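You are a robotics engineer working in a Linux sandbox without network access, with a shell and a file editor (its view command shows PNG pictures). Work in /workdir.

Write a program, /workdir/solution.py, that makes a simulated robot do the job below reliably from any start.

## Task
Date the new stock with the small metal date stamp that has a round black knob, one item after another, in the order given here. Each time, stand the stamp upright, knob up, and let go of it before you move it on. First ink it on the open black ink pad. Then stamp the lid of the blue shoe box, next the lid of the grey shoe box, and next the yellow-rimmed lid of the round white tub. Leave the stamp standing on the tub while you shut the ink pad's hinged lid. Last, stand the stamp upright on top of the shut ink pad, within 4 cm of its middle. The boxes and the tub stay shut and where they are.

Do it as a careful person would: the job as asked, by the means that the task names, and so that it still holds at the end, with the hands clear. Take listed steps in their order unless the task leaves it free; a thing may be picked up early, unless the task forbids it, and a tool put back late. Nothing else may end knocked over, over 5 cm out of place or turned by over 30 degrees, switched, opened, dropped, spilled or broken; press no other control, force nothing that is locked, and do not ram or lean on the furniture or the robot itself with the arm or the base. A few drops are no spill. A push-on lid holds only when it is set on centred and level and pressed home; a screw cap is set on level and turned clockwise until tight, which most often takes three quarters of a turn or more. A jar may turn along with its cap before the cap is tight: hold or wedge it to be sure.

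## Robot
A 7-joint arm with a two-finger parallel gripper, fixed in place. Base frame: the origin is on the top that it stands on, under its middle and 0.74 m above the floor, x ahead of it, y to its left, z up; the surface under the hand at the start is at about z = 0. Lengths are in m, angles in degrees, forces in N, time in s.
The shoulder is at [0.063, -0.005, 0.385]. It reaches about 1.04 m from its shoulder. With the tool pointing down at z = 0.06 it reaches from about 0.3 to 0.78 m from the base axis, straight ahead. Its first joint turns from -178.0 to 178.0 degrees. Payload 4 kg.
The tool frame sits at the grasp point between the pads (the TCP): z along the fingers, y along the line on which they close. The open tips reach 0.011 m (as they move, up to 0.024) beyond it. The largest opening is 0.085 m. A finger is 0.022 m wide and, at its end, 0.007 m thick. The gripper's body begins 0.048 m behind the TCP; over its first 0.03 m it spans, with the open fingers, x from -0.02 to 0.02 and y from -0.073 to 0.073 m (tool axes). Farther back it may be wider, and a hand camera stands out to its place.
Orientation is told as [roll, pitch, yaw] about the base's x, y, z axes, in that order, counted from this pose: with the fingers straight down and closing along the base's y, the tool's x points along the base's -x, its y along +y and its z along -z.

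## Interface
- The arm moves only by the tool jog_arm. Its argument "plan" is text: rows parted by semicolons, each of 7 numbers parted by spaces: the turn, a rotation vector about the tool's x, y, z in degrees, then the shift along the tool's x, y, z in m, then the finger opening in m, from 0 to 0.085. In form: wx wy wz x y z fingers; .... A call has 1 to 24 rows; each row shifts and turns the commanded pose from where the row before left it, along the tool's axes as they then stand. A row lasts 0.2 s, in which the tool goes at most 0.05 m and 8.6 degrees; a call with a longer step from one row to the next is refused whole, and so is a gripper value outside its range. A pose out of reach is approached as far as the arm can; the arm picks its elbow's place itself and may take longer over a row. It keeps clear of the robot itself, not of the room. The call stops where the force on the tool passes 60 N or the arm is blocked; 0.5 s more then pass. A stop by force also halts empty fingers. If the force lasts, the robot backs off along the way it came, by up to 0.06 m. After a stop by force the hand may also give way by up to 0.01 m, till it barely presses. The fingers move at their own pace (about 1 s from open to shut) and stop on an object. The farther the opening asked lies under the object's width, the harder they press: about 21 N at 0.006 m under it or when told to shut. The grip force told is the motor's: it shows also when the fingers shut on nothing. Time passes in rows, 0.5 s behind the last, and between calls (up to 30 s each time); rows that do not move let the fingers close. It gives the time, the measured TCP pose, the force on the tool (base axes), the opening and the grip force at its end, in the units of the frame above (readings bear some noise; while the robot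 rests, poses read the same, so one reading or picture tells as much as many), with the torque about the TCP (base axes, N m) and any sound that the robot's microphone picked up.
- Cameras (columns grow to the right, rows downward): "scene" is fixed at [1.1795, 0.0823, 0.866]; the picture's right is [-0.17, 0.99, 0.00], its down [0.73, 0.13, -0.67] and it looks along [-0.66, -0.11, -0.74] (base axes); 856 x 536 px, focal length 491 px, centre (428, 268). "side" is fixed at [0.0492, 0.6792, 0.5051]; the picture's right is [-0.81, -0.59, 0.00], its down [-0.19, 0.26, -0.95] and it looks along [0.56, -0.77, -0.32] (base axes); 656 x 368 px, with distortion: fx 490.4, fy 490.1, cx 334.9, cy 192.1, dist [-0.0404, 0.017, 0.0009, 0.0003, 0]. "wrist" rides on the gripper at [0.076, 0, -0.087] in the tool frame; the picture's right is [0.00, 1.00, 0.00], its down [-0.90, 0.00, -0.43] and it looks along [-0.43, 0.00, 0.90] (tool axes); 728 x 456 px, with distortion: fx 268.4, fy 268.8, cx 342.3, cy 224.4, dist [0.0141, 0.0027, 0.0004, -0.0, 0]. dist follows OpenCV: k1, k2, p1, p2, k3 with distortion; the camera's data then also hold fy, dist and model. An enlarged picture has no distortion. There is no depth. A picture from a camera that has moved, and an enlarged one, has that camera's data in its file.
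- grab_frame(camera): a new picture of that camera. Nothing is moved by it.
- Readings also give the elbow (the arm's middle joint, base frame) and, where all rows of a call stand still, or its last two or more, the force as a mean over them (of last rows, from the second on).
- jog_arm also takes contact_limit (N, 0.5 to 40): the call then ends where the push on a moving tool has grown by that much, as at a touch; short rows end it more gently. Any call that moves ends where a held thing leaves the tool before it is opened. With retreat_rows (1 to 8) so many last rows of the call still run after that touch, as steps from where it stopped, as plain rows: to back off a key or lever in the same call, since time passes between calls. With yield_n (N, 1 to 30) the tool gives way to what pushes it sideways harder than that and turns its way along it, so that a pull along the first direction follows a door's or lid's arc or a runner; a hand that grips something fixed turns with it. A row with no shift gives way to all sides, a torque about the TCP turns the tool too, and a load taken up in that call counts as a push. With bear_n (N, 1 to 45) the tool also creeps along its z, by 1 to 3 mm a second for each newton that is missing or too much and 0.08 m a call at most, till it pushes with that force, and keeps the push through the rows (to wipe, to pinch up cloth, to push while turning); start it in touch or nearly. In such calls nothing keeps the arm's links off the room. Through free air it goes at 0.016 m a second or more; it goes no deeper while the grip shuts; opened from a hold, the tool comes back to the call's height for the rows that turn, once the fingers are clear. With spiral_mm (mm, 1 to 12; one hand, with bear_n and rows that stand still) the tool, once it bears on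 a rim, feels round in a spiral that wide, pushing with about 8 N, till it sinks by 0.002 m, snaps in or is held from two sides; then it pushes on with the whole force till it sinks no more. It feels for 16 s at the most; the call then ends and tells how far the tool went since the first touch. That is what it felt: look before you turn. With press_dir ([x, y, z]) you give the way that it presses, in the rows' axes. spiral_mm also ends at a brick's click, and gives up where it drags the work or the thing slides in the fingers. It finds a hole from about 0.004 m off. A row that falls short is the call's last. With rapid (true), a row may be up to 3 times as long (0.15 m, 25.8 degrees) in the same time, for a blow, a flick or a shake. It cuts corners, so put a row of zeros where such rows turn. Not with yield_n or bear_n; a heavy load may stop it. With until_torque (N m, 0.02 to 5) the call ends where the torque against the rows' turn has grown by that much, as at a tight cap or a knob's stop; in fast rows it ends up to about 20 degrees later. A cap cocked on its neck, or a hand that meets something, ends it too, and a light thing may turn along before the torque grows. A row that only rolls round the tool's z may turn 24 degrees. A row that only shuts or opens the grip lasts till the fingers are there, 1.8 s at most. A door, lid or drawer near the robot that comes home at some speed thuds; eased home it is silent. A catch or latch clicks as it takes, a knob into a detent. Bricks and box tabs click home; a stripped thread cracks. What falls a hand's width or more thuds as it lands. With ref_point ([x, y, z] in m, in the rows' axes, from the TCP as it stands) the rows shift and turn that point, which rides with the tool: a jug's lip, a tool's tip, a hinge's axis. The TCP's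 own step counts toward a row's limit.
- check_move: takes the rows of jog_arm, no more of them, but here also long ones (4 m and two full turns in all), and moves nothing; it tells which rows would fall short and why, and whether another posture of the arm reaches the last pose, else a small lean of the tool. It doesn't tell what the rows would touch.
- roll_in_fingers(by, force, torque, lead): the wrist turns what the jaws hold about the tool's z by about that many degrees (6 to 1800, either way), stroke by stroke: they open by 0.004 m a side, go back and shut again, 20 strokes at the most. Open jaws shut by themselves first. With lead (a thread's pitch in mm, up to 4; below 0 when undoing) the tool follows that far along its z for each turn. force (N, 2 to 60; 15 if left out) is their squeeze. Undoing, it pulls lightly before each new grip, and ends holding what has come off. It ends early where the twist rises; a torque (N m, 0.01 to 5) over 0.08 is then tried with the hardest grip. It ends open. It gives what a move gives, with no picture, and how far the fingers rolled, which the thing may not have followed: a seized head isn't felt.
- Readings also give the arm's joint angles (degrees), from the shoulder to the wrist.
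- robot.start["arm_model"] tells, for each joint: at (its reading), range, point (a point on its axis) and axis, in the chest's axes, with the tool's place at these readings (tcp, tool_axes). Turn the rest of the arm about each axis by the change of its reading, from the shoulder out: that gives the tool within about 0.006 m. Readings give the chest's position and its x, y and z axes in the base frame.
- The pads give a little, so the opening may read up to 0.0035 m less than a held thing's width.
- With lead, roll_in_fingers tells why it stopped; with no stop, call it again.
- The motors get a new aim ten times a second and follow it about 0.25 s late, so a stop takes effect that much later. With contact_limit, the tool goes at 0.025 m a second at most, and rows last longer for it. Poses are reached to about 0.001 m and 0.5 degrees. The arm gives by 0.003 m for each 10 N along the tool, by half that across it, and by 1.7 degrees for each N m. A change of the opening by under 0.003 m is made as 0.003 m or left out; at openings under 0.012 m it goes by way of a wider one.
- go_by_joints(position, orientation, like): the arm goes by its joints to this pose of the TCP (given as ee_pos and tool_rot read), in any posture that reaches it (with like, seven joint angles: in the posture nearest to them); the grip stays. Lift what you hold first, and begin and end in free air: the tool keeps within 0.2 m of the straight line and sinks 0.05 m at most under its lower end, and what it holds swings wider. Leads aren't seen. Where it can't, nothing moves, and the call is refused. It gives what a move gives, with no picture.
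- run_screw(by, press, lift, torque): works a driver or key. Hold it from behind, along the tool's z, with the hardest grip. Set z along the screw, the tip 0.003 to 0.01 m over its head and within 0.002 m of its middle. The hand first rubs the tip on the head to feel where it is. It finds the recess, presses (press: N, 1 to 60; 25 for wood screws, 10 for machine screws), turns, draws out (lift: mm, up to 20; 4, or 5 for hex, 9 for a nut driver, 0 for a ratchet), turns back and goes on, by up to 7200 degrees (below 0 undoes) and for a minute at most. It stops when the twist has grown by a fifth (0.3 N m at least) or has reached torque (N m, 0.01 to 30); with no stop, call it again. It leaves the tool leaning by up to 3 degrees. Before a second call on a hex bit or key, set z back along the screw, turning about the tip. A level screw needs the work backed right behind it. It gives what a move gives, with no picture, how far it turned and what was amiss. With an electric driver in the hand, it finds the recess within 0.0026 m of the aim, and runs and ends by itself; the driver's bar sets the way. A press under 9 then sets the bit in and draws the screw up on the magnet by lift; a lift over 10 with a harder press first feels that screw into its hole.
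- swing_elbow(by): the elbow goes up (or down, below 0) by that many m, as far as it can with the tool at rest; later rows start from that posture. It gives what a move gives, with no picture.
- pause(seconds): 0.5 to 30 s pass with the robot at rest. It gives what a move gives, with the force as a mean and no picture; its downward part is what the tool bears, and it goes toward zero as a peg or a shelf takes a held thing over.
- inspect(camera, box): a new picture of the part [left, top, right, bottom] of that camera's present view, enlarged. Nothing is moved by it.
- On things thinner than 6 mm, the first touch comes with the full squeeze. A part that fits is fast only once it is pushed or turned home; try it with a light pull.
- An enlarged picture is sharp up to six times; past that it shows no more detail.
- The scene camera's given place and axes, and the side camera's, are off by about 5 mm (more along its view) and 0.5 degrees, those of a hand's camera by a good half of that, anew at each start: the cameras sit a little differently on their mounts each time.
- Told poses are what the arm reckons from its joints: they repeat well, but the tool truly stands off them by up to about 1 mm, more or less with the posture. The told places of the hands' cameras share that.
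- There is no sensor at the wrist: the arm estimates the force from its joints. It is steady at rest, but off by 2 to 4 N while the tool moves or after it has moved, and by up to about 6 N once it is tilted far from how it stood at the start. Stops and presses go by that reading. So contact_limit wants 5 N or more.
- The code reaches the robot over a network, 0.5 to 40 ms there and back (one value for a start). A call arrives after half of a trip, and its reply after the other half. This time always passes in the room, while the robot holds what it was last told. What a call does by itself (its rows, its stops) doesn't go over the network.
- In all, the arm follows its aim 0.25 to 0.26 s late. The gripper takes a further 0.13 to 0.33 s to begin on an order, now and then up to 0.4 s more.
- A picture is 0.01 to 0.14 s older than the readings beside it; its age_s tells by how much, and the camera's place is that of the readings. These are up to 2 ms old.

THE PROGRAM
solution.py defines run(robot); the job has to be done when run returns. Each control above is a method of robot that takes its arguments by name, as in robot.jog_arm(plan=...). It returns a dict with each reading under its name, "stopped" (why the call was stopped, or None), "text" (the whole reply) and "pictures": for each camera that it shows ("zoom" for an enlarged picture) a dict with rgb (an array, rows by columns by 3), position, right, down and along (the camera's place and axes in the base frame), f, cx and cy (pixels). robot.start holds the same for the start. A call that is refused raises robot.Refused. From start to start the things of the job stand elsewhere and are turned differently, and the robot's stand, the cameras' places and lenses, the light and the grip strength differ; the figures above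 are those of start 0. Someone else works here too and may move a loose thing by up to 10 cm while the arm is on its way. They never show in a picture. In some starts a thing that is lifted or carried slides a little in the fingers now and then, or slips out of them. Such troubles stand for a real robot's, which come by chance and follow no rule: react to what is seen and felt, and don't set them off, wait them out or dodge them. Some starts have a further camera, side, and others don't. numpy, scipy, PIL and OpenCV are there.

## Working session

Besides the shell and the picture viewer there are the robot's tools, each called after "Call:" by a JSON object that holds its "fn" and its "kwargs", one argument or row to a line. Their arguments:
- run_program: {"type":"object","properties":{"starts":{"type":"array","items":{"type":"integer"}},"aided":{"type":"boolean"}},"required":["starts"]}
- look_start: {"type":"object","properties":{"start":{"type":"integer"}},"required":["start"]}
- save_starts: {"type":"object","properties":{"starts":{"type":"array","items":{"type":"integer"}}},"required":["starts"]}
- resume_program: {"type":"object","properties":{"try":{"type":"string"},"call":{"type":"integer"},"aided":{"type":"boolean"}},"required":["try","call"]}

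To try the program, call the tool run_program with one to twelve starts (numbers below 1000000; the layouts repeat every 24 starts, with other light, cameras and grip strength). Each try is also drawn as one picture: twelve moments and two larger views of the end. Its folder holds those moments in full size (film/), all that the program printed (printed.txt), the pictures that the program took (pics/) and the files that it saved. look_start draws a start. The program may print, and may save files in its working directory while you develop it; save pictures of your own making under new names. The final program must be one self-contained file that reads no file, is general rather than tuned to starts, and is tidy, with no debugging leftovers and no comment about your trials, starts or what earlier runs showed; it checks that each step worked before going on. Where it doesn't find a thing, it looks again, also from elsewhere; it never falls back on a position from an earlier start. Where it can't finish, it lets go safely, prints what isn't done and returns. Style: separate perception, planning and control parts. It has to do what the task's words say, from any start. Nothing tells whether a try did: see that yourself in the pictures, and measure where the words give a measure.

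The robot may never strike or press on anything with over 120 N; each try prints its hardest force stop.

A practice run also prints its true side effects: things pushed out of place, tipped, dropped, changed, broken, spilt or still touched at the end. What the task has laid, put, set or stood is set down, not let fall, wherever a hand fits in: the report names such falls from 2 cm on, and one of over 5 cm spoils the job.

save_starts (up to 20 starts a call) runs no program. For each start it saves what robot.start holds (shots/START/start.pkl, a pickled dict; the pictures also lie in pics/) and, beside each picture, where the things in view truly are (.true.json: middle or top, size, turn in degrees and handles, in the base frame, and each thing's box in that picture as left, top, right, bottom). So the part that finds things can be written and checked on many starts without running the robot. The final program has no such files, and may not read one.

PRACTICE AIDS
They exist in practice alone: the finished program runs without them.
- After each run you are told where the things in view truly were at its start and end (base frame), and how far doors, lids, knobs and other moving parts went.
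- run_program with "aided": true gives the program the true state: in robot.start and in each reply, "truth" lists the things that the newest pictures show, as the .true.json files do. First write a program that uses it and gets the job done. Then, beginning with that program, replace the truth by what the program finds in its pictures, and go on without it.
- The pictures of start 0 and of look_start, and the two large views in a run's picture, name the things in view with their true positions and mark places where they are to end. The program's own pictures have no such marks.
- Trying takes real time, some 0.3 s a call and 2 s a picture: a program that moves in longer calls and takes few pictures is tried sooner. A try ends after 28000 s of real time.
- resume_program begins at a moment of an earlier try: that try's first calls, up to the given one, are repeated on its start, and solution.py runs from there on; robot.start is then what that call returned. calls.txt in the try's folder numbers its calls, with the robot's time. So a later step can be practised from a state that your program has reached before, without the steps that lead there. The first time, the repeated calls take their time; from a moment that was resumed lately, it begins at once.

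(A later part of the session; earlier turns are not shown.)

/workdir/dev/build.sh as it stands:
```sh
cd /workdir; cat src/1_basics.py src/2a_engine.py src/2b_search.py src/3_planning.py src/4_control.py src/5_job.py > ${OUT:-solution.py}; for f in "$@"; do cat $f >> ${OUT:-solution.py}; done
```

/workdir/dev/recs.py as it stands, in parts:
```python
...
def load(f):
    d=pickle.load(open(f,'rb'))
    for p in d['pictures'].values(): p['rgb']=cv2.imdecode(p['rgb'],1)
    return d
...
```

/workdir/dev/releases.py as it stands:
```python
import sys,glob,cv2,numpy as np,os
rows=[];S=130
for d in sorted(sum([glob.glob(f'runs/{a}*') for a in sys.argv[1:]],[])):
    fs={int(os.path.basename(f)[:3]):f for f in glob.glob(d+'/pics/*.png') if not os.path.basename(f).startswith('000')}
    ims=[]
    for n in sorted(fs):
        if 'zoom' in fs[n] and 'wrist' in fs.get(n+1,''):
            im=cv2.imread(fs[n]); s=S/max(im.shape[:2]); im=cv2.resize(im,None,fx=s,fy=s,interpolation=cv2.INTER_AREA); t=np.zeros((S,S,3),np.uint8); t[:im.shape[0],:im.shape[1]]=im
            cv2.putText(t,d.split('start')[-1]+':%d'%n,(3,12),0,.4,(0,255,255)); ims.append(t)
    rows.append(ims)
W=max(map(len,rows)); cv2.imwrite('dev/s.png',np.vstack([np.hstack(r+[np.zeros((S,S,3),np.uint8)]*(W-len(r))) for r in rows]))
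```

Call:
{"fn": "run_program", "kwargs": {
  "starts": [1,2,5,6,7,12,17,23],
  "aided": true
}}

```text
start 1: the program ran to its end; ended at 93 s after 51 calls; force stops 0; side effects: none; picture: runs/062_start1/film.png
truly, at the start (base frame, m): date stamp middle [0.367, -0.021, 0.041], turned 172.0 degrees; ink pad middle [0.459, 0.209, 0.007], turned 116.0 degrees; box lid middle [0.82, -0.277, 0.102], turned 180.0 degrees; box lid middle [0.4, -0.277, 0.102], turned 180.0 degrees; lid middle [0.677, -0.047, 0.106], turned 155.0 degrees; ink pad lid middle [0.41, 0.185, 0.04], turned to 110.1 degrees (shut 0.0, open 180.0); soda crystals tub middle [0.677, -0.047, 0.054], turned 155.0 degrees; shoe box middle [0.4, -0.277, 0.058], turned 180.0 degrees
truly, at the end (base frame, m): date stamp middle [0.367, -0.021, 0.041], turned 172.0 degrees; ink pad middle [0.428, 0.187, 0.007], turned 125.0 degrees; box lid middle [0.82, -0.277, 0.102], turned 180.0 degrees; box lid middle [0.4, -0.277, 0.102], turned 180.0 degrees; lid middle [0.677, -0.047, 0.106], turned 155.0 degrees; ink pad lid middle [0.428, 0.187, 0.014], turned to -0.0 degrees (shut 0.0, open 180.0); soda crystals tub middle [0.677, -0.047, 0.054], turned 155.0 degrees
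truly, parts that move: ink pad lid turns from 0 (shut) to 180 (open) degrees: 110.1 at the start, -0 to 110.1 on the way, -0 at the end
want [-0.047 -0.042  0.   ] turn 30 pad yaw 116
   push Move([0.493, 0.271, 0.03, 25.908, -5.0, 0.0] [-0.026, -0.013, 0.0] False)
MOVED 67.5 ink pad [0.459, 0.209, 0.007] [0.447, 0.2, 0.007] 116.0 125.0
   push Move([0.493, 0.233, 0.031, 34.768, -5.0, 0.0] [-0.026, -0.018, 0.0] False)
MOVED 85.1 ink pad [0.447, 0.2, 0.007] [0.428, 0.187, 0.007] 125.0 125.0
calls 51 pics 18 clock 93.2 cpu 20 {'take_stamp': 0, 'put_stamp': 0, 'push_stamp': 0, 'find': 0, 'shut_pad': 2, 'go_home': 1}

start 2: the program ran to its end; ended at 139 s after 71 calls; force stops 0; side effects: none; picture: runs/062_start2/film.png
truly, at the start (base frame, m): date stamp middle [0.411, 0.31, 0.041], turned -179.0 degrees; ink pad middle [0.438, 0.469, 0.007], turned -167.0 degrees; box lid middle [0.729, 0.418, 0.102], turned -135.0 degrees; box lid middle [0.432, 0.121, 0.102], turned -135.0 degrees; lid middle [0.702, 0.678, 0.106], turned -57.0 degrees; ink pad lid middle [0.45, 0.416, 0.04], turned to 110.1 degrees (shut 0.0, open 180.0)
truly, at the end (base frame, m): date stamp middle [0.411, 0.31, 0.041], turned -179.0 degrees; ink pad middle [0.469, 0.441, 0.007], turned -144.0 degrees; box lid middle [0.729, 0.418, 0.102], turned -135.0 degrees; box lid middle [0.432, 0.121, 0.102], turned -135.0 degrees; lid middle [0.702, 0.678, 0.106], turned -57.0 degrees; ink pad lid middle [0.469, 0.441, 0.014], turned to -0.0 degrees (shut 0.0, open 180.0); shoe box middle [0.729, 0.418, 0.058], turned -135.0 degrees; shoe box middle [0.432, 0.121, 0.058], turned -135.0 degrees; soda crystals tub middle [0.702, 0.678, 0.054], turned -57.0 degrees
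truly, parts that move: ink pad lid turns from 0 (shut) to 180 (open) degrees: 110.1 at the start, -0 to 110.1 on the way, -0 at the end
want [ 0.071 -0.013  0.   ] turn 42 pad yaw 13
   push Move([0.396, 0.515, 0.031, 73.246, -5.0, 20.0] [0.008, -0.036, -0.0] False)
MOVED 74.7 ink pad [0.438, 0.469, 0.007] [0.448, 0.447, 0.007] -167.0 -154.0
   push Move([0.397, 0.482, 0.031, 86.782, -5.0, 20.0] [0.012, -0.025, -0.0] False)
MOVED 101.8 ink pad [0.448, 0.447, 0.007] [0.459, 0.434, 0.007] -153.0 -144.0
   push Move([0.407, 0.396, 0.032, 36.204, -20.0, 0.0] [0.028, 0.02, -0.0] False)
MOVED 126.3 ink pad [0.459, 0.434, 0.007] [0.469, 0.441, 0.007] -144.0 -144.0
calls 71 pics 20 clock 138.7 cpu 22 {'take_stamp': 0, 'put_stamp': 0, 'push_stamp': 0, 'find': 0, 'shut_pad': 2, 'go_home': 1}

start 5: the program ran to its end; ended at 104 s after 53 calls; force stops 0; side effects: none; picture: runs/062_start5/film.png
truly, at the start (base frame, m): date stamp middle [0.346, 0.077, 0.041], turned -125.0 degrees; ink pad middle [0.846, 0.073, 0.007], turned 26.0 degrees; box lid middle [0.97, -0.22, 0.102], turned 180.0 degrees; box lid middle [0.55, -0.22, 0.102], turned 180.0 degrees; lid middle [1.053, 0.021, 0.106], turned -178.0 degrees; ink pad lid middle [0.822, 0.122, 0.04], turned to 110.1 degrees (shut 0.0, open 180.0); green-striped trainer middle [0.182, -0.331, 0.447], turned -90.0 degrees; shoe box middle [0.55, -0.22, 0.058], turned 180.0 degrees
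truly, at the end (base frame, m): date stamp middle [0.346, 0.077, 0.041], turned -125.0 degrees; ink pad middle [0.802, 0.072, 0.007], turned 18.0 degrees; box lid middle [0.97, -0.22, 0.102], turned 180.0 degrees; box lid middle [0.55, -0.22, 0.102], turned 180.0 degrees; lid middle [1.053, 0.021, 0.106], turned -178.0 degrees; ink pad lid middle [0.802, 0.072, 0.014], turned to -0.0 degrees (shut 0.0, open 180.0); soda crystals tub middle [1.053, 0.021, 0.054], turned -178.0 degrees; shoe box middle [0.55, -0.22, 0.058], turned 180.0 degrees; shoe box middle [0.97, -0.22, 0.058], turned 180.0 degrees
truly, parts that move: ink pad lid turns from 0 (shut) to 180 (open) degrees: 110.1 at the start, -0 to 110.1 on the way, -0 at the end
want [-0.069 -0.01   0.   ] turn -28 pad yaw 26
   push Move([0.828, 0.002, 0.031, 26.212, 15.0, 0.0] [-0.012, 0.025, 0.0] False)
MOVED 76.2 ink pad [0.846, 0.073, 0.007] [0.844, 0.086, 0.007] 26.0 18.0
   push Move([0.903, 0.105, 0.031, 17.728, 30.0, 0.0] [-0.041, -0.013, 0.0] False)
MOVED 94.9 ink pad [0.844, 0.086, 0.007] [0.802, 0.072, 0.007] 18.0 18.0
calls 53 pics 18 clock 103.6 cpu 18 {'take_stamp': 0, 'put_stamp': 0, 'push_stamp': 0, 'find': 0, 'shut_pad': 2, 'go_home': 1}

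start 6: the program ran to its end; ended at 154 s after 80 calls; force stops 0; side effects: ink pad was pushed out of place; picture: runs/062_start6/film.png
truly, at the start (base frame, m): date stamp middle [0.326, 0.24, 0.041], turned -114.0 degrees; ink pad middle [0.52, 0.215, 0.007], turned 164.0 degrees; box lid middle [0.82, -0.047, 0.102], turned 180.0 degrees; box lid middle [0.4, -0.047, 0.102], turned 180.0 degrees; lid middle [0.673, 0.187, 0.106], turned 69.0 degrees; ink pad lid middle [0.505, 0.162, 0.04], turned to 110.1 degrees (shut 0.0, open 180.0)
truly, at the end (base frame, m): date stamp middle [0.326, 0.24, 0.041], turned -114.0 degrees; ink pad middle [0.468, 0.19, 0.007], turned 133.0 degrees; box lid middle [0.82, -0.047, 0.102], turned 180.0 degrees; box lid middle [0.4, -0.047, 0.102], turned 180.0 degrees; lid middle [0.673, 0.187, 0.106], turned 69.0 degrees; ink pad lid middle [0.468, 0.19, 0.014], turned to -0.0 degrees (shut 0.0, open 180.0); shoe box middle [0.4, -0.047, 0.058], turned 180.0 degrees; soda crystals tub middle [0.673, 0.187, 0.054], turned 69.0 degrees
truly, parts that move: ink pad lid turns from 0 (shut) to 180 (open) degrees: 110.1 at the start, -0 to 110.1 on the way, -0 at the end
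want [-0.068 -0.004  0.   ] turn -49 pad yaw -16
   push Move([0.569, 0.265, 0.031, 14.348, 5.0, -20.0] [-0.011, -0.04, -0.0] False)
MOVED 74.1 ink pad [0.52, 0.215, 0.007] [0.51, 0.192, 0.007] 164.0 151.0
   push Move([0.563, 0.228, 0.032, 15.888, 15.0, -20.0] [-0.016, -0.028, 0.0] False)
MOVED 96.2 ink pad [0.51, 0.192, 0.007] [0.498, 0.178, 0.007] 151.0 140.0
   push Move([0.555, 0.201, 0.033, 20.675, 15.0, -20.0] [-0.016, -0.02, 0.0] False)
MOVED 119.5 ink pad [0.498, 0.178, 0.007] [0.488, 0.167, 0.007] 140.0 133.0
   push Move([0.533, 0.119, 0.032, 133.12, -20.0, 0.0] [-0.024, 0.026, 0.0] False)
MOVED 143.2 ink pad [0.488, 0.167, 0.007] [0.468, 0.19, 0.007] 133.0 133.0
calls 80 pics 22 clock 154.2 cpu 23 {'take_stamp': 0, 'put_stamp': 0, 'push_stamp': 0, 'find': 0, 'shut_pad': 2, 'go_home': 1}

start 7: the program ran to its end; ended at 93 s after 51 calls; force stops 0; side effects: none; picture: runs/062_start7/film.png
truly, at the start (base frame, m): date stamp middle [0.564, 0.419, 0.041], turned -131.0 degrees; ink pad middle [0.552, 0.07, 0.007], turned -3.0 degrees; box lid middle [0.294, -0.17, 0.102], turned 90.0 degrees; box lid middle [0.294, 0.25, 0.102], turned 90.0 degrees; lid middle [0.481, -0.089, 0.106], turned -23.0 degrees; ink pad lid middle [0.555, 0.124, 0.04], turned to 110.1 degrees (shut 0.0, open 180.0); green-striped trainer middle [0.07, 0.618, 0.447], turned 180.0 degrees; shoe box middle [0.294, 0.25, 0.058], turned 90.0 degrees; trail shoe middle [0.062, 0.619, 0.278], turned -179.0 degrees; green-striped trainer middle [0.069, 0.731, 0.446], turned 179.0 degrees; knit trainer middle [0.055, 0.628, 0.623], turned -178.0 degrees; trail shoe middle [0.06, 0.731, 0.277], turned 179.0 degrees; mesh trainer middle [0.062, 0.629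, 0.101], turned -179.0 degrees
truly, at the end (base frame, m): date stamp middle [0.564, 0.419, 0.041], turned -131.0 degrees; ink pad middle [0.561, 0.035, 0.007], turned 18.0 degrees; box lid middle [0.294, -0.17, 0.102], turned 90.0 degrees; box lid middle [0.294, 0.25, 0.102], turned 90.0 degrees; lid middle [0.481, -0.089, 0.106], turned -23.0 degrees; ink pad lid middle [0.561, 0.035, 0.014], turned to -0.0 degrees (shut 0.0, open 180.0); soda crystals tub middle [0.481, -0.089, 0.054], turned -23.0 degrees; shoe box middle [0.294, -0.17, 0.058], turned 90.0 degrees; shoe box middle [0.294, 0.25, 0.058], turned 90.0 degrees
truly, parts that move: ink pad lid turns from 0 (shut) to 180 (open) degrees: 110.1 at the start, -0 to 110.1 on the way, -0 at the end
want [ 0.011 -0.055  0.   ] turn 39 pad yaw -4
   push Move([0.516, 0.129, 0.03, 56.434, -5.0, 0.0] [-0.002, -0.035, -0.0] False)
MOVED 67.9 ink pad [0.552, 0.07, 0.007] [0.556, 0.049, 0.007] -3.0 9.0
   push Move([0.506, 0.097, 0.029, 9.381, 0.0, 0.0] [0.004, -0.026, -0.0] False)
MOVED 85.4 ink pad [0.556, 0.049, 0.007] [0.561, 0.035, 0.007] 9.0 18.0
calls 51 pics 18 clock 93.2 cpu 21 {'take_stamp': 0, 'put_stamp': 0, 'push_stamp': 0, 'find': 0, 'shut_pad': 2, 'go_home': 1}

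start 12: the program ran to its end; ended at 96 s after 51 calls; force stops 0; side effects: none; picture: runs/062_start12/film.png
truly, at the start (base frame, m): date stamp middle [0.351, -0.098, 0.041], turned 19.0 degrees; ink pad middle [0.455, -0.035, 0.007], turned -88.0 degrees; box lid middle [0.861, -0.27, 0.102], turned 180.0 degrees; box lid middle [0.441, -0.27, 0.102], turned 180.0 degrees; lid middle [0.918, -0.018, 0.106], turned 59.0 degrees; ink pad lid middle [0.509, -0.033, 0.04], turned to 110.1 degrees (shut 0.0, open 180.0)
truly, at the end (base frame, m): date stamp middle [0.351, -0.098, 0.041], turned 19.0 degrees; ink pad middle [0.494, -0.025, 0.007], turned -76.0 degrees; box lid middle [0.861, -0.27, 0.102], turned 180.0 degrees; box lid middle [0.441, -0.27, 0.102], turned 180.0 degrees; lid middle [0.918, -0.018, 0.106], turned 59.0 degrees; ink pad lid middle [0.494, -0.025, 0.014], turned to -0.0 degrees (shut 0.0, open 180.0); shoe box middle [0.441, -0.27, 0.058], turned 180.0 degrees
truly, parts that move: ink pad lid turns from 0 (shut) to 180 (open) degrees: 110.1 at the start, -0 to 110.1 on the way, -0 at the end
want [0.061 0.016 0.   ] turn 34 pad yaw 92
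   push Move([0.406, -0.073, 0.031, 32.467, -20.0, 0.0] [0.032, 0.001, -0.0] False)
MOVED 69.8 ink pad [0.455, -0.035, 0.007] [0.473, -0.03, 0.007] -88.0 -77.0
   push Move([0.418, -0.042, 0.03, 28.331, -5.0, 0.0] [0.03, 0.007, -0.0] False)
MOVED 87.7 ink pad [0.473, -0.03, 0.007] [0.494, -0.025, 0.007] -77.0 -76.0
calls 51 pics 18 clock 96.2 cpu 21 {'take_stamp': 0, 'put_stamp': 0, 'push_stamp': 0, 'find': 0, 'shut_pad': 2, 'go_home': 1}

start 17: the program ran to its end; ended at 198 s after 92 calls; force stops 0; side effects: ink pad was pushed out of place; picture: runs/062_start17/film.png
truly, at the start (base frame, m): date stamp middle [0.384, -0.036, 0.041], turned -93.0 degrees; ink pad middle [0.419, 0.175, 0.007], turned 173.0 degrees; box lid middle [0.82, -0.197, 0.102], turned 180.0 degrees; box lid middle [0.4, -0.197, 0.102], turned 180.0 degrees; lid middle [0.873, 0.212, 0.106], turned -123.0 degrees; ink pad lid middle [0.412, 0.121, 0.04], turned to 110.1 degrees (shut 0.0, open 180.0)
truly, at the end (base frame, m): date stamp middle [0.384, -0.036, 0.041], turned -93.0 degrees; ink pad middle [0.463, 0.122, 0.007], turned 144.0 degrees; box lid middle [0.82, -0.197, 0.102], turned 180.0 degrees; box lid middle [0.4, -0.197, 0.102], turned 180.0 degrees; lid middle [0.873, 0.212, 0.106], turned -123.0 degrees; ink pad lid middle [0.463, 0.122, 0.014], turned to -0.0 degrees (shut 0.0, open 180.0); shoe box middle [0.4, -0.197, 0.058], turned 180.0 degrees
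truly, parts that move: ink pad lid turns from 0 (shut) to 180 (open) degrees: 110.1 at the start, -0 to 110.1 on the way, -0 at the end
want [ 0.073 -0.045  0.   ] turn -49 pad yaw 173
   push Move([0.474, 0.227, 0.031, 7.802, -20.0, 0.0] [-0.005, -0.042, 0.0] False)
MOVED 74.8 ink pad [0.419, 0.175, 0.007] [0.412, 0.152, 0.007] 173.0 163.0
   push Move([0.363, 0.104, 0.031, 28.443, -5.0, 20.0] [0.01, 0.034, 0.0] False)
MOVED 99.4 ink pad [0.412, 0.152, 0.007] [0.42, 0.169, 0.007] 163.0 152.0
   push Move([0.49, 0.203, 0.032, 17.027, -20.0, 0.0] [-0.013, -0.024, -0.0] False)
MOVED 126.7 ink pad [0.42, 0.169, 0.007] [0.412, 0.159, 0.007] 152.0 144.0
   push Move([0.358, 0.199, 0.032, -36.115, -20.0, 0.0] [0.039, -0.029, 0.0] False)
MOVED 156.3 ink pad [0.412, 0.159, 0.007] [0.447, 0.134, 0.007] 144.0 144.0
   push Move([0.392, 0.174, 0.033, -35.875, -20.0, 0.0] [0.023, -0.016, -0.0] False)
MOVED 184.9 ink pad [0.447, 0.134, 0.007] [0.463, 0.122, 0.007] 144.0 144.0
calls 92 pics 24 clock 197.6 cpu 23 {'take_stamp': 0, 'put_stamp': 0, 'push_stamp': 0, 'find': 0, 'shut_pad': 2, 'go_home': 1}

start 23: the program ran to its end; ended at 145 s after 77 calls; force stops 0; side effects: none; picture: runs/062_start23/film.png
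truly, at the start (base frame, m): date stamp middle [0.329, 0.176, 0.041], turned -8.0 degrees; ink pad middle [0.59, 0.54, 0.007], turned -152.0 degrees; box lid middle [0.769, 0.387, 0.102], turned -135.0 degrees; box lid middle [0.472, 0.09, 0.102], turned -135.0 degrees; lid middle [0.71, 0.711, 0.106], turned 13.0 degrees; ink pad lid middle [0.615, 0.492, 0.04], turned to 110.1 degrees (shut 0.0, open 180.0)
truly, at the end (base frame, m): date stamp middle [0.329, 0.176, 0.041], turned -8.0 degrees; ink pad middle [0.589, 0.496, 0.007], turned -122.0 degrees; box lid middle [0.769, 0.387, 0.102], turned -135.0 degrees; box lid middle [0.472, 0.09, 0.102], turned -135.0 degrees; lid middle [0.71, 0.711, 0.106], turned 13.0 degrees; ink pad lid middle [0.589, 0.496, 0.014], turned to -0.0 degrees (shut 0.0, open 180.0); shoe box middle [0.769, 0.387, 0.058], turned -135.0 degrees; soda crystals tub middle [0.71, 0.711, 0.054], turned 13.0 degrees
truly, parts that move: ink pad lid turns from 0 (shut) to 180 (open) degrees: 110.1 at the start, -0 to 110.1 on the way, -0 at the end
want [-0.036 -0.049  0.   ] turn 48 pad yaw -152
   push Move([0.522, 0.571, 0.031, 12.711, 15.0, 0.0] [0.019, -0.037, 0.0] False)
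MOVED 74.3 ink pad [0.59, 0.54, 0.007] [0.602, 0.524, 0.007] -152.0 -147.0
   push Move([0.534, 0.548, 0.031, 32.739, 15.0, 0.0] [0.02, -0.032, 0.0] False)
MOVED 93.7 ink pad [0.602, 0.524, 0.007] [0.618, 0.511, 0.007] -147.0 -135.0
   push Move([0.676, 0.501, 0.033, 135.431, -20.0, -20.0] [-0.021, 0.02, 0.0] False)
MOVED 114.3 ink pad [0.618, 0.511, 0.007] [0.604, 0.519, 0.007] -135.0 -124.0
   push Move([0.639, 0.573, 0.031, 55.871, 30.0, 0.0] [-0.019, -0.028, -0.0] False)
MOVED 135.4 ink pad [0.604, 0.519, 0.007] [0.589, 0.496, 0.007] -124.0 -122.0
calls 77 pics 22 clock 145.3 cpu 21 {'take_stamp': 0, 'put_stamp': 0, 'push_stamp': 0, 'find': 0, 'shut_pad': 2, 'go_home': 1}
```

```bash
cd /workdir && bash dev/build.sh && md5sum solution.py && python3 dev/unused.py && awk 'length>100' solution.py | wc -l && tail -14 solution.py && cp -r src /tmp/src_c10b
```

```text
08564edc4be5525a4a761353e8f10d2d  solution.py
unused ['_', '__init__', 'run']
undefined set()
0
        arm.shift(0.08 * UP)


def run(robot):
    job = Job(robot)
    steps = job.steps()
    try:
        while steps:
            job.persist(steps[0][1])
            steps.pop(0)
    except Exception as reason:
        print(f"Not done: {', '.join(name for name, _ in steps)} ({reason}).")
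    with suppress(Setback, robot.Refused):
        job.withdraw()
```

Call:
{"fn": "run_program", "kwargs": {
  "starts": [324,325,326,327,328,329,330,331,332,333,334,335]
}}

```text
start 324: the program ran to its end; ended at 225 s after 139 calls; force stops 0; side effects: none; picture: runs/063_start324/film.png
truly, at the start (base frame, m): date stamp middle [0.351, -0.098, 0.041], turned 19.0 degrees; ink pad middle [0.455, -0.035, 0.007], turned -88.0 degrees; box lid middle [0.861, -0.27, 0.102], turned 180.0 degrees; box lid middle [0.441, -0.27, 0.102], turned 180.0 degrees; lid middle [0.918, -0.018, 0.106], turned 59.0 degrees; ink pad lid middle [0.509, -0.033, 0.04], turned to 110.1 degrees (shut 0.0, open 180.0); green-striped trainer middle [0.182, -0.431, 0.447], turned -90.0 degrees; trail shoe middle [0.181, -0.438, 0.278], turned -89.0 degrees; shoe box middle [0.441, -0.27, 0.058], turned 180.0 degrees; knit trainer middle [0.171, -0.445, 0.623], turned -88.0 degrees; green-striped trainer middle [0.069, -0.431, 0.446], turned -91.0 degrees; trail shoe middle [0.068, -0.44, 0.277], turned -91.0 degrees; mesh trainer middle [0.171, -0.438, 0.101], turned -89.0 degrees
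truly, at the end (base frame, m): date stamp middle [0.454, -0.037, 0.056], turned 12.0 degrees; ink pad middle [0.455, -0.035, 0.007], turned -88.0 degrees; box lid middle [0.861, -0.27, 0.102], turned 180.0 degrees; box lid middle [0.441, -0.27, 0.102], turned 180.0 degrees; lid middle [0.918, -0.018, 0.106], turned 59.0 degrees; ink pad lid middle [0.455, -0.035, 0.014], turned to -0.0 degrees (shut 0.0, open 180.0); shoe box middle [0.441, -0.27, 0.058], turned 180.0 degrees; trail shoe middle [0.181, -0.438, 0.278], turned -89.0 degrees
truly, parts that move: ink pad lid turns from 0 (shut) to 180 (open) degrees: 110.1 at the start, -0 to 110.1 on the way, -0 at the end

start 325: the program ran to its end; ended at 214 s after 139 calls; force stops 0; side effects: none; picture: runs/063_start325/film.png
truly, at the start (base frame, m): date stamp middle [0.308, 0.095, 0.041], turned -53.0 degrees; ink pad middle [0.558, 0.002, 0.007], turned -83.0 degrees; box lid middle [0.87, -0.302, 0.102], turned 180.0 degrees; box lid middle [0.45, -0.302, 0.102], turned 180.0 degrees; lid middle [0.858, 0.031, 0.106], turned -104.0 degrees; ink pad lid middle [0.612, 0.009, 0.04], turned to 110.1 degrees (shut 0.0, open 180.0); shoe box middle [0.45, -0.302, 0.058], turned 180.0 degrees
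truly, at the end (base frame, m): date stamp middle [0.558, 0.002, 0.056], turned -40.0 degrees; ink pad middle [0.558, 0.002, 0.007], turned -83.0 degrees; box lid middle [0.87, -0.302, 0.102], turned 180.0 degrees; box lid middle [0.45, -0.302, 0.102], turned 180.0 degrees; lid middle [0.858, 0.031, 0.106], turned -104.0 degrees; ink pad lid middle [0.558, 0.002, 0.014], turned to -0.0 degrees (shut 0.0, open 180.0); soda crystals tub middle [0.858, 0.031, 0.054], turned -104.0 degrees; shoe box middle [0.45, -0.302, 0.058], turned 180.0 degrees
truly, parts that move: ink pad lid turns from 0 (shut) to 180 (open) degrees: 110.1 at the start, -0 to 110.1 on the way, -0 at the end

start 326: the program ran to its end; ended at 204 s after 130 calls; force stops 0; side effects: none; picture: runs/063_start326/film.png
truly, at the start (base frame, m): date stamp middle [0.427, 0.024, 0.041], turned -45.0 degrees; ink pad middle [0.679, 0.143, 0.007], turned 13.0 degrees; box lid middle [0.82, -0.139, 0.102], turned 180.0 degrees; box lid middle [0.4, -0.139, 0.102], turned 180.0 degrees; lid middle [0.86, 0.06, 0.106], turned 30.0 degrees; ink pad lid middle [0.667, 0.196, 0.04], turned to 110.1 degrees (shut 0.0, open 180.0); shoe box middle [0.4, -0.139, 0.058], turned 180.0 degrees; trail shoe middle [0.031, -0.338, 0.278], turned -89.0 degrees; green-striped trainer middle [0.032, -0.331, 0.447], turned -90.0 degrees; mesh trainer middle [0.021, -0.338, 0.101], turned -89.0 degrees; knit trainer middle [0.021, -0.345, 0.623], turned -88.0 degrees
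truly, at the end (base frame, m): date stamp middle [0.679, 0.143, 0.056], turned 35.0 degrees; ink pad middle [0.679, 0.143, 0.007], turned 13.0 degrees; box lid middle [0.82, -0.139, 0.102], turned 180.0 degrees; box lid middle [0.4, -0.139, 0.102], turned 180.0 degrees; lid middle [0.86, 0.06, 0.106], turned 30.0 degrees; ink pad lid middle [0.679, 0.143, 0.014], turned to -0.0 degrees (shut 0.0, open 180.0); soda crystals tub middle [0.86, 0.06, 0.054], turned 30.0 degrees; shoe box middle [0.82, -0.139, 0.058], turned 180.0 degrees; shoe box middle [0.4, -0.139, 0.058], turned 180.0 degrees
truly, parts that move: ink pad lid turns from 0 (shut) to 180 (open) degrees: 110.1 at the start, -0 to 110.1 on the way, -0 at the end

start 327: the program ran to its end; ended at 198 s after 128 calls; force stops 0; side effects: none; picture: runs/063_start327/film.png
truly, at the start (base frame, m): date stamp middle [0.344, 0.103, 0.041], turned -66.0 degrees; ink pad middle [0.667, 0.107, 0.007], turned 86.0 degrees; box lid middle [0.82, -0.136, 0.102], turned 180.0 degrees; box lid middle [0.4, -0.136, 0.102], turned 180.0 degrees; lid middle [0.824, 0.064, 0.106], turned -115.0 degrees; ink pad lid middle [0.613, 0.111, 0.04], turned to 110.1 degrees (shut 0.0, open 180.0)
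truly, at the end (base frame, m): date stamp middle [0.667, 0.108, 0.056], turned -78.0 degrees; ink pad middle [0.667, 0.107, 0.007], turned 86.0 degrees; box lid middle [0.82, -0.136, 0.102], turned 180.0 degrees; box lid middle [0.4, -0.136, 0.102], turned 180.0 degrees; lid middle [0.824, 0.064, 0.106], turned -115.0 degrees; ink pad lid middle [0.667, 0.107, 0.014], turned to -0.0 degrees (shut 0.0, open 180.0); soda crystals tub middle [0.824, 0.064, 0.054], turned -115.0 degrees; shoe box middle [0.82, -0.136, 0.058], turned 180.0 degrees; shoe box middle [0.4, -0.136, 0.058], turned 180.0 degrees
truly, parts that move: ink pad lid turns from 0 (shut) to 180 (open) degrees: 110.1 at the start, -0 to 110.1 on the way, -0 at the end

start 328: the program ran to its end; ended at 230 s after 140 calls; force stops 0; side effects: none; picture: runs/063_start328/film.png
truly, at the start (base frame, m): date stamp middle [0.3, -0.05, 0.041], turned -26.0 degrees; ink pad middle [0.747, 0.012, 0.007], turned -3.0 degrees; box lid middle [0.888, -0.22, 0.102], turned 180.0 degrees; box lid middle [0.468, -0.22, 0.102], turned 180.0 degrees; lid middle [1.023, 0.101, 0.106], turned 171.0 degrees; ink pad lid middle [0.75, 0.066, 0.04], turned to 110.1 degrees (shut 0.0, open 180.0); shoe box middle [0.468, -0.22, 0.058], turned 180.0 degrees; green-striped trainer middle [0.132, -0.381, 0.447], turned -90.0 degrees; trail shoe middle [0.131, -0.388, 0.278], turned -89.0 degrees
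truly, at the end (base frame, m): date stamp middle [0.747, 0.014, 0.056], turned 18.0 degrees; ink pad middle [0.747, 0.012, 0.007], turned -3.0 degrees; box lid middle [0.888, -0.22, 0.102], turned 180.0 degrees; box lid middle [0.468, -0.22, 0.102], turned 180.0 degrees; lid middle [1.023, 0.101, 0.106], turned 171.0 degrees; ink pad lid middle [0.747, 0.012, 0.014], turned to -0.0 degrees (shut 0.0, open 180.0); shoe box middle [0.468, -0.22, 0.058], turned 180.0 degrees; shoe box middle [0.888, -0.22, 0.058], turned 180.0 degrees; soda crystals tub middle [1.023, 0.101, 0.054], turned 171.0 degrees
truly, parts that move: ink pad lid turns from 0 (shut) to 180 (open) degrees: 110.1 at the start, -0 to 110.1 on the way, -0 at the end

start 329: the program ran to its end; ended at 225 s after 135 calls; force stops 0; side effects: none; picture: runs/063_start329/film.png
truly, at the start (base frame, m): date stamp middle [0.384, -0.036, 0.041], turned -93.0 degrees; ink pad middle [0.419, 0.175, 0.007], turned 173.0 degrees; box lid middle [0.82, -0.197, 0.102], turned -180.0 degrees; box lid middle [0.4, -0.197, 0.102], turned -180.0 degrees; lid middle [0.873, 0.212, 0.106], turned -122.0 degrees; ink pad lid middle [0.412, 0.121, 0.04], turned to 110.1 degrees (shut 0.0, open 180.0)
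truly, at the end (base frame, m): date stamp middle [0.419, 0.175, 0.056], turned -102.0 degrees; ink pad middle [0.419, 0.175, 0.007], turned 173.0 degrees; box lid middle [0.82, -0.197, 0.102], turned -180.0 degrees; box lid middle [0.4, -0.197, 0.102], turned -180.0 degrees; lid middle [0.873, 0.212, 0.106], turned -122.0 degrees; ink pad lid middle [0.419, 0.175, 0.014], turned to -0.0 degrees (shut 0.0, open 180.0); shoe box middle [0.4, -0.197, 0.058], turned -180.0 degrees
truly, parts that move: ink pad lid turns from 0 (shut) to 180 (open) degrees: 110.1 at the start, -0 to 110.1 on the way, -0 at the end

start 330: the program ran to its end; ended at 200 s after 127 calls; force stops 0; side effects: none; picture: runs/063_start330/film.png
truly, at the start (base frame, m): date stamp middle [0.521, 0.188, 0.041], turned -86.0 degrees; ink pad middle [0.552, 0.084, 0.007], turned 162.0 degrees; box lid middle [0.826, -0.22, 0.102], turned 180.0 degrees; box lid middle [0.406, -0.22, 0.102], turned 180.0 degrees; lid middle [0.816, 0.005, 0.106], turned -87.0 degrees; ink pad lid middle [0.535, 0.032, 0.04], turned to 110.1 degrees (shut 0.0, open 180.0)
truly, at the end (base frame, m): date stamp middle [0.553, 0.083, 0.056], turned 172.0 degrees; ink pad middle [0.552, 0.084, 0.007], turned 162.0 degrees; box lid middle [0.826, -0.22, 0.102], turned 180.0 degrees; box lid middle [0.406, -0.22, 0.102], turned 180.0 degrees; lid middle [0.816, 0.005, 0.106], turned -87.0 degrees; ink pad lid middle [0.552, 0.084, 0.014], turned to -0.0 degrees (shut 0.0, open 180.0); soda crystals tub middle [0.816, 0.005, 0.054], turned -87.0 degrees; shoe box middle [0.406, -0.22, 0.058], turned 180.0 degrees
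truly, parts that move: ink pad lid turns from 0 (shut) to 180 (open) degrees: 110.1 at the start, -0 to 110.1 on the way, -0 at the end

start 331: the program ran to its end; ended at 258 s after 157 calls; force stops 0; side effects: none; picture: runs/063_start331/film.png
truly, at the start (base frame, m): date stamp middle [0.407, 0.165, 0.041], turned -111.0 degrees; ink pad middle [0.559, 0.024, 0.007], turned 118.0 degrees; box lid middle [0.82, -0.175, 0.102], turned 180.0 degrees; box lid middle [0.4, -0.175, 0.102], turned 180.0 degrees; lid middle [0.939, 0.041, 0.106], turned -7.0 degrees; ink pad lid middle [0.511, -0.002, 0.04], turned to 110.1 degrees (shut 0.0, open 180.0); shoe box middle [0.4, -0.175, 0.058], turned 180.0 degrees; trail shoe middle [0.031, -0.288, 0.278], turned -89.0 degrees; green-striped trainer middle [0.032, -0.281, 0.447], turned -90.0 degrees
truly, at the end (base frame, m): date stamp middle [0.593, 0.023, 0.056], turned 155.0 degrees; ink pad middle [0.593, 0.022, 0.007], turned 113.0 degrees; box lid middle [0.82, -0.175, 0.102], turned 180.0 degrees; box lid middle [0.4, -0.175, 0.102], turned 180.0 degrees; lid middle [0.939, 0.041, 0.106], turned -7.0 degrees; ink pad lid middle [0.593, 0.022, 0.014], turned to -0.0 degrees (shut 0.0, open 180.0); shoe box middle [0.4, -0.175, 0.058], turned 180.0 degrees; shoe box middle [0.82, -0.175, 0.058], turned 180.0 degrees; soda crystals tub middle [0.939, 0.041, 0.054], turned -7.0 degrees
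truly, parts that move: ink pad lid turns from 0 (shut) to 180 (open) degrees: 110.1 at the start, -0 to 111.5 on the way, -0 at the end

start 332: the program ran to its end; ended at 217 s after 134 calls; force stops 0; side effects: none; picture: runs/063_start332/film.png
truly, at the start (base frame, m): date stamp middle [0.343, 0.009, 0.041], turned -84.0 degrees; ink pad middle [0.622, 0.055, 0.007], turned 13.0 degrees; box lid middle [0.875, -0.27, 0.102], turned 180.0 degrees; box lid middle [0.455, -0.27, 0.102], turned 180.0 degrees; lid middle [0.837, 0.017, 0.106], turned 122.0 degrees; ink pad lid middle [0.61, 0.108, 0.04], turned to 110.1 degrees (shut 0.0, open 180.0); soda crystals tub middle [0.837, 0.017, 0.054], turned 122.0 degrees
truly, at the end (base frame, m): date stamp middle [0.623, 0.054, 0.056], turned -178.0 degrees; ink pad middle [0.622, 0.055, 0.007], turned 13.0 degrees; box lid middle [0.875, -0.27, 0.102], turned 180.0 degrees; box lid middle [0.455, -0.27, 0.102], turned 180.0 degrees; lid middle [0.837, 0.017, 0.106], turned 122.0 degrees; ink pad lid middle [0.622, 0.055, 0.014], turned to -0.0 degrees (shut 0.0, open 180.0); soda crystals tub middle [0.837, 0.017, 0.054], turned 122.0 degrees; shoe box middle [0.455, -0.27, 0.058], turned 180.0 degrees
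truly, parts that move: ink pad lid turns from 0 (shut) to 180 (open) degrees: 110.1 at the start, -0 to 110.1 on the way, -0 at the end

start 333: the program ran to its end; ended at 241 s after 159 calls; force stops 0; side effects: none; picture: runs/063_start333/film.png
truly, at the start (base frame, m): date stamp middle [0.422, 0.406, 0.041], turned -155.0 degrees; ink pad middle [0.473, 0.092, 0.007], turned 132.0 degrees; box lid middle [0.278, -0.17, 0.102], turned 90.0 degrees; box lid middle [0.278, 0.25, 0.102], turned 90.0 degrees; lid middle [0.495, -0.218, 0.106], turned 16.0 degrees; ink pad lid middle [0.433, 0.056, 0.04], turned to 110.1 degrees (shut 0.0, open 180.0); shoe box middle [0.278, 0.25, 0.058], turned 90.0 degrees; green-striped trainer middle [0.069, 0.618, 0.447], turned -180.0 degrees; trail shoe middle [0.062, 0.619, 0.278], turned -178.0 degrees; mesh trainer middle [0.062, 0.629, 0.101], turned -179.0 degrees; green-striped trainer middle [0.069, 0.731, 0.446], turned 179.0 degrees; trail shoe middle [0.06, 0.731, 0.277], turned 179.0 degrees
truly, at the end (base frame, m): date stamp middle [0.473, 0.092, 0.056], turned 32.0 degrees; ink pad middle [0.473, 0.092, 0.007], turned 132.0 degrees; box lid middle [0.278, -0.17, 0.102], turned 90.0 degrees; box lid middle [0.278, 0.25, 0.102], turned 90.0 degrees; lid middle [0.495, -0.218, 0.106], turned 16.0 degrees; ink pad lid middle [0.473, 0.092, 0.014], turned to -0.0 degrees (shut 0.0, open 180.0); shoe box middle [0.278, 0.25, 0.058], turned 90.0 degrees; soda crystals tub middle [0.495, -0.218, 0.054], turned 16.0 degrees; shoe box middle [0.278, -0.17, 0.058], turned 90.0 degrees
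truly, parts that move: ink pad lid turns from 0 (shut) to 180 (open) degrees: 110.1 at the start, -0 to 110.1 on the way, -0 at the end

start 334: the program ran to its end; ended at 227 s after 136 calls; force stops 0; side effects: none; picture: runs/063_start334/film.png
truly, at the start (base frame, m): date stamp middle [0.308, -0.053, 0.041], turned -144.0 degrees; ink pad middle [0.525, 0.11, 0.007], turned -149.0 degrees; box lid middle [0.87, -0.294, 0.102], turned 180.0 degrees; box lid middle [0.45, -0.294, 0.102], turned 180.0 degrees; lid middle [0.797, 0.03, 0.106], turned 121.0 degrees; ink pad lid middle [0.553, 0.063, 0.04], turned to 110.1 degrees (shut 0.0, open 180.0)
truly, at the end (base frame, m): date stamp middle [0.524, 0.11, 0.056], turned 44.0 degrees; ink pad middle [0.525, 0.11, 0.007], turned -149.0 degrees; box lid middle [0.87, -0.294, 0.102], turned 180.0 degrees; box lid middle [0.45, -0.294, 0.102], turned 180.0 degrees; lid middle [0.797, 0.03, 0.106], turned 121.0 degrees; ink pad lid middle [0.525, 0.11, 0.014], turned to -0.0 degrees (shut 0.0, open 180.0); soda crystals tub middle [0.797, 0.03, 0.054], turned 121.0 degrees; shoe box middle [0.45, -0.294, 0.058], turned 180.0 degrees
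truly, parts that move: ink pad lid turns from 0 (shut) to 180 (open) degrees: 110.1 at the start, -0 to 110.1 on the way, -0 at the end

start 335: the program ran to its end; ended at 246 s after 148 calls; force stops 0; side effects: none; picture: runs/063_start335/film.png
truly, at the start (base frame, m): date stamp middle [0.329, 0.176, 0.041], turned -8.0 degrees; ink pad middle [0.59, 0.54, 0.007], turned -152.0 degrees; box lid middle [0.769, 0.387, 0.102], turned -135.0 degrees; box lid middle [0.472, 0.09, 0.102], turned -135.0 degrees; lid middle [0.71, 0.711, 0.106], turned 13.0 degrees; ink pad lid middle [0.615, 0.492, 0.04], turned to 110.1 degrees (shut 0.0, open 180.0)
truly, at the end (base frame, m): date stamp middle [0.591, 0.54, 0.056], turned -73.0 degrees; ink pad middle [0.59, 0.541, 0.007], turned -152.0 degrees; box lid middle [0.769, 0.387, 0.102], turned -135.0 degrees; box lid middle [0.472, 0.09, 0.102], turned -135.0 degrees; lid middle [0.71, 0.711, 0.106], turned 13.0 degrees; ink pad lid middle [0.59, 0.541, 0.014], turned to -0.0 degrees (shut 0.0, open 180.0); shoe box middle [0.769, 0.387, 0.058], turned -135.0 degrees; soda crystals tub middle [0.71, 0.711, 0.054], turned 13.0 degrees; shoe box middle [0.472, 0.09, 0.058], turned -135.0 degrees
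truly, parts that move: ink pad lid turns from 0 (shut) to 180 (open) degrees: 110.1 at the start, -0 to 110.1 on the way, -0 at the end
```

```bash
cd /workdir && cat runs/063_*/printed.txt; python3 dev/releases.py 063; cp dev/s.png dev/s2.png; cut -c1-60 runs/063_start331/calls.txt | sed -n 95,135p | tr '\n' ';'; ls runs/063_start331/pics | grep png | tr '\n' ' '
```

```text
95 143.2 s inspect;96 146.5 s go_by_joints;97 148.8 s go_by_joints;98 149.7 s jog_arm;99 149.7 s inspect;100 151.9 s jog_arm;101 156.2 s jog_arm;102 160.6 s jog_arm;103 164.9 s jog_arm;104 168.2 s jog_arm;105 169.7 s jog_arm;106 171.3 s jog_arm;107 171.3 s grab_frame;108 174.5 s go_by_joints;109 176.9 s go_by_joints;110 176.9 s inspect;111 177.7 s inspect;112 182.5 s go_by_joints;113 182.5 s inspect;114 184.7 s jog_arm;115 188.9 s jog_arm;116 192.8 s jog_arm;117 195.7 s jog_arm;118 197.2 s jog_arm;119 198.9 s jog_arm;120 198.9 s grab_frame;121 202.4 s go_by_joints;122 202.5 s inspect;123 202.8 s inspect;124 205.2 s go_by_joints;125 206.9 s go_by_joints;126 208.4 s jog_arm;127 213.1 s jog_arm;128 215.7 s jog_arm;129 216.6 s jog_arm;130 218.3 s jog_arm;131 220.0 s jog_arm;132 221.7 s go_by_joints;133 223.4 s go_by_joints;134 223.4 s inspect;135 223.8 s inspect;000_scene.png 000_side.png 000_wrist.png 008_wrist.png 009_scene.png 010_side.png 011_wrist.png 014_zoom.png 015_zoom.png 016_scene.png 020_zoom.png 028_zoom.png 036_zoom.png 037_wrist.png 038_scene.png 041_zoom.png 052_wrist.png 060_zoom.png 061_wrist.png 062_scene.png 064_zoom.png 076_wrist.png 084_zoom.png 085_wrist.png 086_scene.png 088_zoom.png 098_zoom.png 107_zoom.png 108_wrist.png 109_scene.png 112_zoom.png 113_zoom.png 118_zoom.png 128_scene.png 131_zoom.png 132_zoom.png 135_zoom.png 143_scene.png 145_zoom.png 146_zoom.png 158_zoom.png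 159_zoom.png 160_scene.png 163_zoom.png 173_zoom.png 181_zoom.png 182_wrist.png 
```

View /workdir/dev/s2.png

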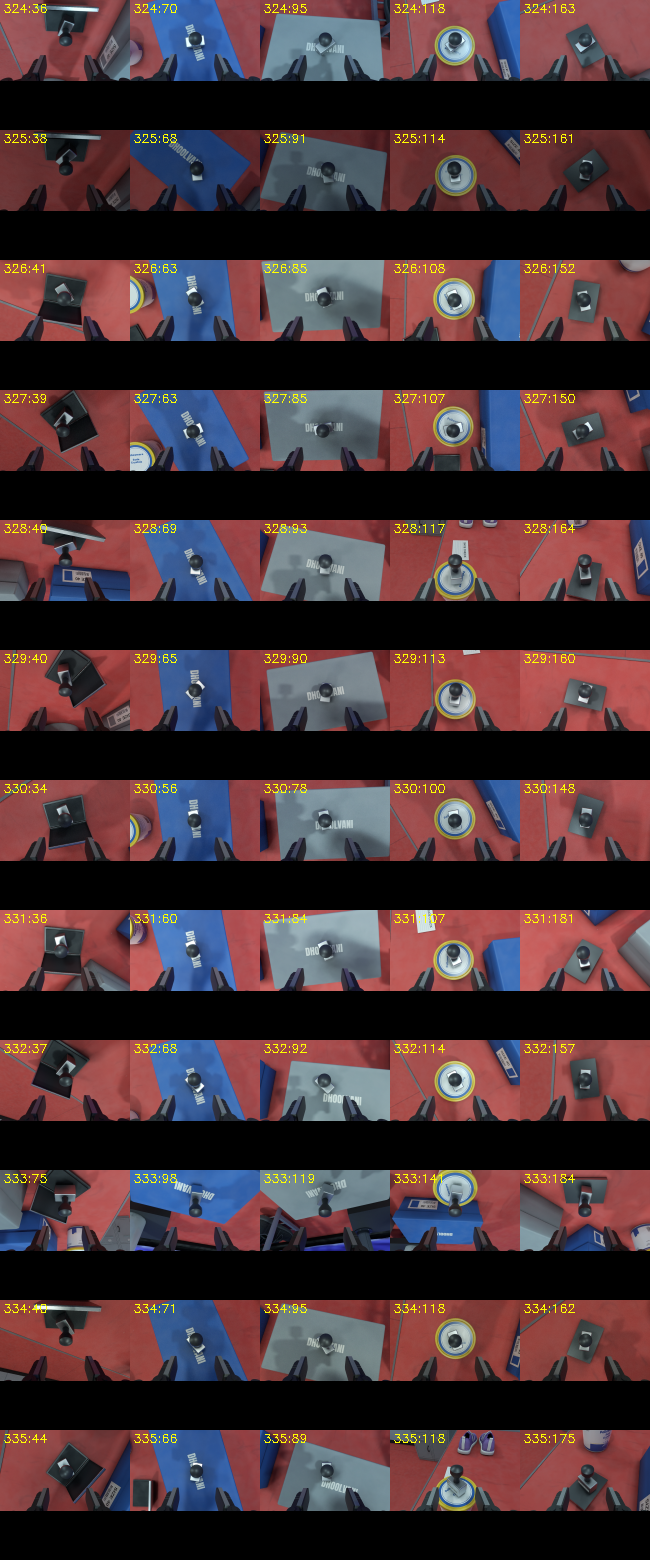

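```bash
cd /workdir && cat > dev/topview.py <<'E'
import cv2,numpy as np,json,sys
d=sys.argv[1]+'/pics/'; cx,cy=map(float,sys.argv[2:4])
def top(f,z=0.012):
    j=json.load(open(d+f+'.json')); im=cv2.imread(d+f+'.png')
    P=np.array(j['position']);R=np.array([j['right'],j['down'],j['along']])
    xs=np.linspace(cx-.15,cx+.15,250); ys=np.linspace(cy-.15,cy+.15,250)
    X,Y=np.meshgrid(xs,ys,indexing='ij'); W=np.stack([X,Y,np.full_like(X,z)],-1)-P
    C=W@R.T; u=j['f']*C[...,0]/C[...,2]+j['cx']; v=j['f']*C[...,1]/C[...,2]+j['cy']
    t=cv2.remap(im,u.astype('f'),v.astype('f'),cv2.INTER_LINEAR)
    cv2.drawMarker(t,(125,125),(255,255,0),0,10); cv2.putText(t,f,(3,14),0,.5,(0,255,255)); return t
cv2.imwrite('dev/s.png',np.hstack([top(f) for f in sys.argv[4:]]))
E
python3 dev/topview.py runs/063_start331 0.559 0.024 118_zoom 131_zoom 135_zoom 145_zoom 158_zoom
```

```text
(no output)
```

View /workdir/dev/s.png

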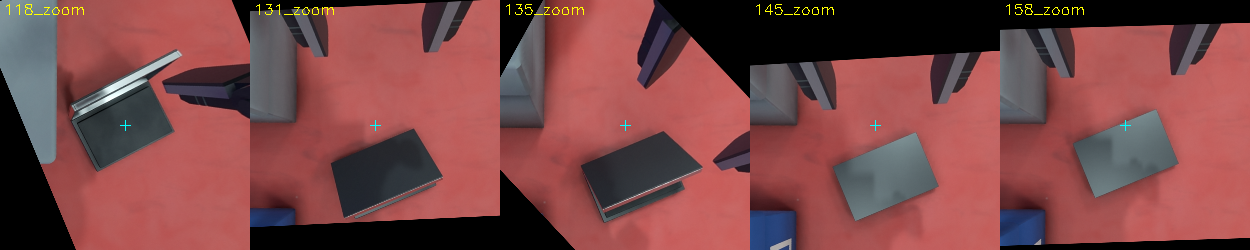

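```bash
cd /workdir && cat > solution.py <<'E'
def run(robot):
    s = robot.start
    print({k: s.get(k) for k in ("ee_pos", "tool_rot", "contact_force", "opening", "stopped")})
    robot.grab_frame(camera="wrist")
E
```

```text
(no output)
```

Call:
{"fn": "resume_program", "kwargs": {
  "try": "063_start331",
  "call": 101,
  "aided": true
}}

```text
start 331: the program ran to its end; ended at 156 s after 1 calls; force stops 0; side effects: none; picture: runs/064_start331/film.png
truly, at the start (base frame, m): date stamp middle [0.407, 0.165, 0.041], turned -111.0 degrees; ink pad middle [0.559, 0.024, 0.007], turned 118.0 degrees; box lid middle [0.82, -0.175, 0.102], turned 180.0 degrees; box lid middle [0.4, -0.175, 0.102], turned 180.0 degrees; lid middle [0.939, 0.041, 0.106], turned -7.0 degrees; ink pad lid middle [0.511, -0.002, 0.04], turned to 110.1 degrees (shut 0.0, open 180.0); shoe box middle [0.4, -0.175, 0.058], turned 180.0 degrees; trail shoe middle [0.031, -0.288, 0.278], turned -89.0 degrees; green-striped trainer middle [0.032, -0.281, 0.447], turned -90.0 degrees
truly, at the end (base frame, m): date stamp middle [0.94, 0.04, 0.151], turned -162.0 degrees; ink pad middle [0.621, 0.033, 0.007], turned 113.0 degrees; box lid middle [0.82, -0.175, 0.102], turned 180.0 degrees; box lid middle [0.4, -0.175, 0.102], turned 180.0 degrees; lid middle [0.939, 0.041, 0.106], turned -7.0 degrees; ink pad lid middle [0.57, 0.012, 0.04], turned to 111.5 degrees (shut 0.0, open 180.0); shoe box middle [0.4, -0.175, 0.058], turned 180.0 degrees; shoe box middle [0.82, -0.175, 0.058], turned 180.0 degrees
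truly, parts that move: ink pad lid turns from 0 (shut) to 180 (open) degrees: 110.1 at the start, 110.1 to 111.5 on the way, 111.5 at the end
{'ee_pos': [0.4843, -0.0176, 0.079], 'tool_rot': [0.2, 0.2, 112.3], 'contact_force': [-1.3, -0.4, -1.5], 'opening': 0.0, 'stopped': None}
```

Call:
{"fn": "resume_program", "kwargs": {
  "try": "063_start331",
  "call": 102,
  "aided": true
}}

```text
start 331: the program ran to its end; ended at 161 s after 1 calls; force stops 0; side effects: none; picture: runs/065_start331/film.png
truly, at the start (base frame, m): date stamp middle [0.407, 0.165, 0.041], turned -111.0 degrees; ink pad middle [0.559, 0.024, 0.007], turned 118.0 degrees; box lid middle [0.82, -0.175, 0.102], turned 180.0 degrees; box lid middle [0.4, -0.175, 0.102], turned 180.0 degrees; lid middle [0.939, 0.041, 0.106], turned -7.0 degrees; ink pad lid middle [0.511, -0.002, 0.04], turned to 110.1 degrees (shut 0.0, open 180.0); shoe box middle [0.4, -0.175, 0.058], turned 180.0 degrees; trail shoe middle [0.031, -0.288, 0.278], turned -89.0 degrees; green-striped trainer middle [0.032, -0.281, 0.447], turned -90.0 degrees
truly, at the end (base frame, m): date stamp middle [0.94, 0.04, 0.151], turned -162.0 degrees; ink pad middle [0.621, 0.033, 0.007], turned 113.0 degrees; box lid middle [0.82, -0.175, 0.102], turned 180.0 degrees; box lid middle [0.4, -0.175, 0.102], turned 180.0 degrees; lid middle [0.939, 0.041, 0.106], turned -7.0 degrees; ink pad lid middle [0.57, 0.012, 0.04], turned to 111.5 degrees (shut 0.0, open 180.0); shoe box middle [0.4, -0.175, 0.058], turned 180.0 degrees; shoe box middle [0.82, -0.175, 0.058], turned 180.0 degrees; soda crystals tub middle [0.939, 0.041, 0.054], turned -7.0 degrees
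truly, parts that move: ink pad lid turns from 0 (shut) to 180 (open) degrees: 110.1 at the start, 110.1 to 111.5 on the way, 111.5 at the end
{'ee_pos': [0.5386, 0.0108, 0.0866], 'tool_rot': [-0.2, 0.3, 112.3], 'contact_force': [-2.0, 0.9, -1.8], 'opening': 0.0, 'stopped': None}
```

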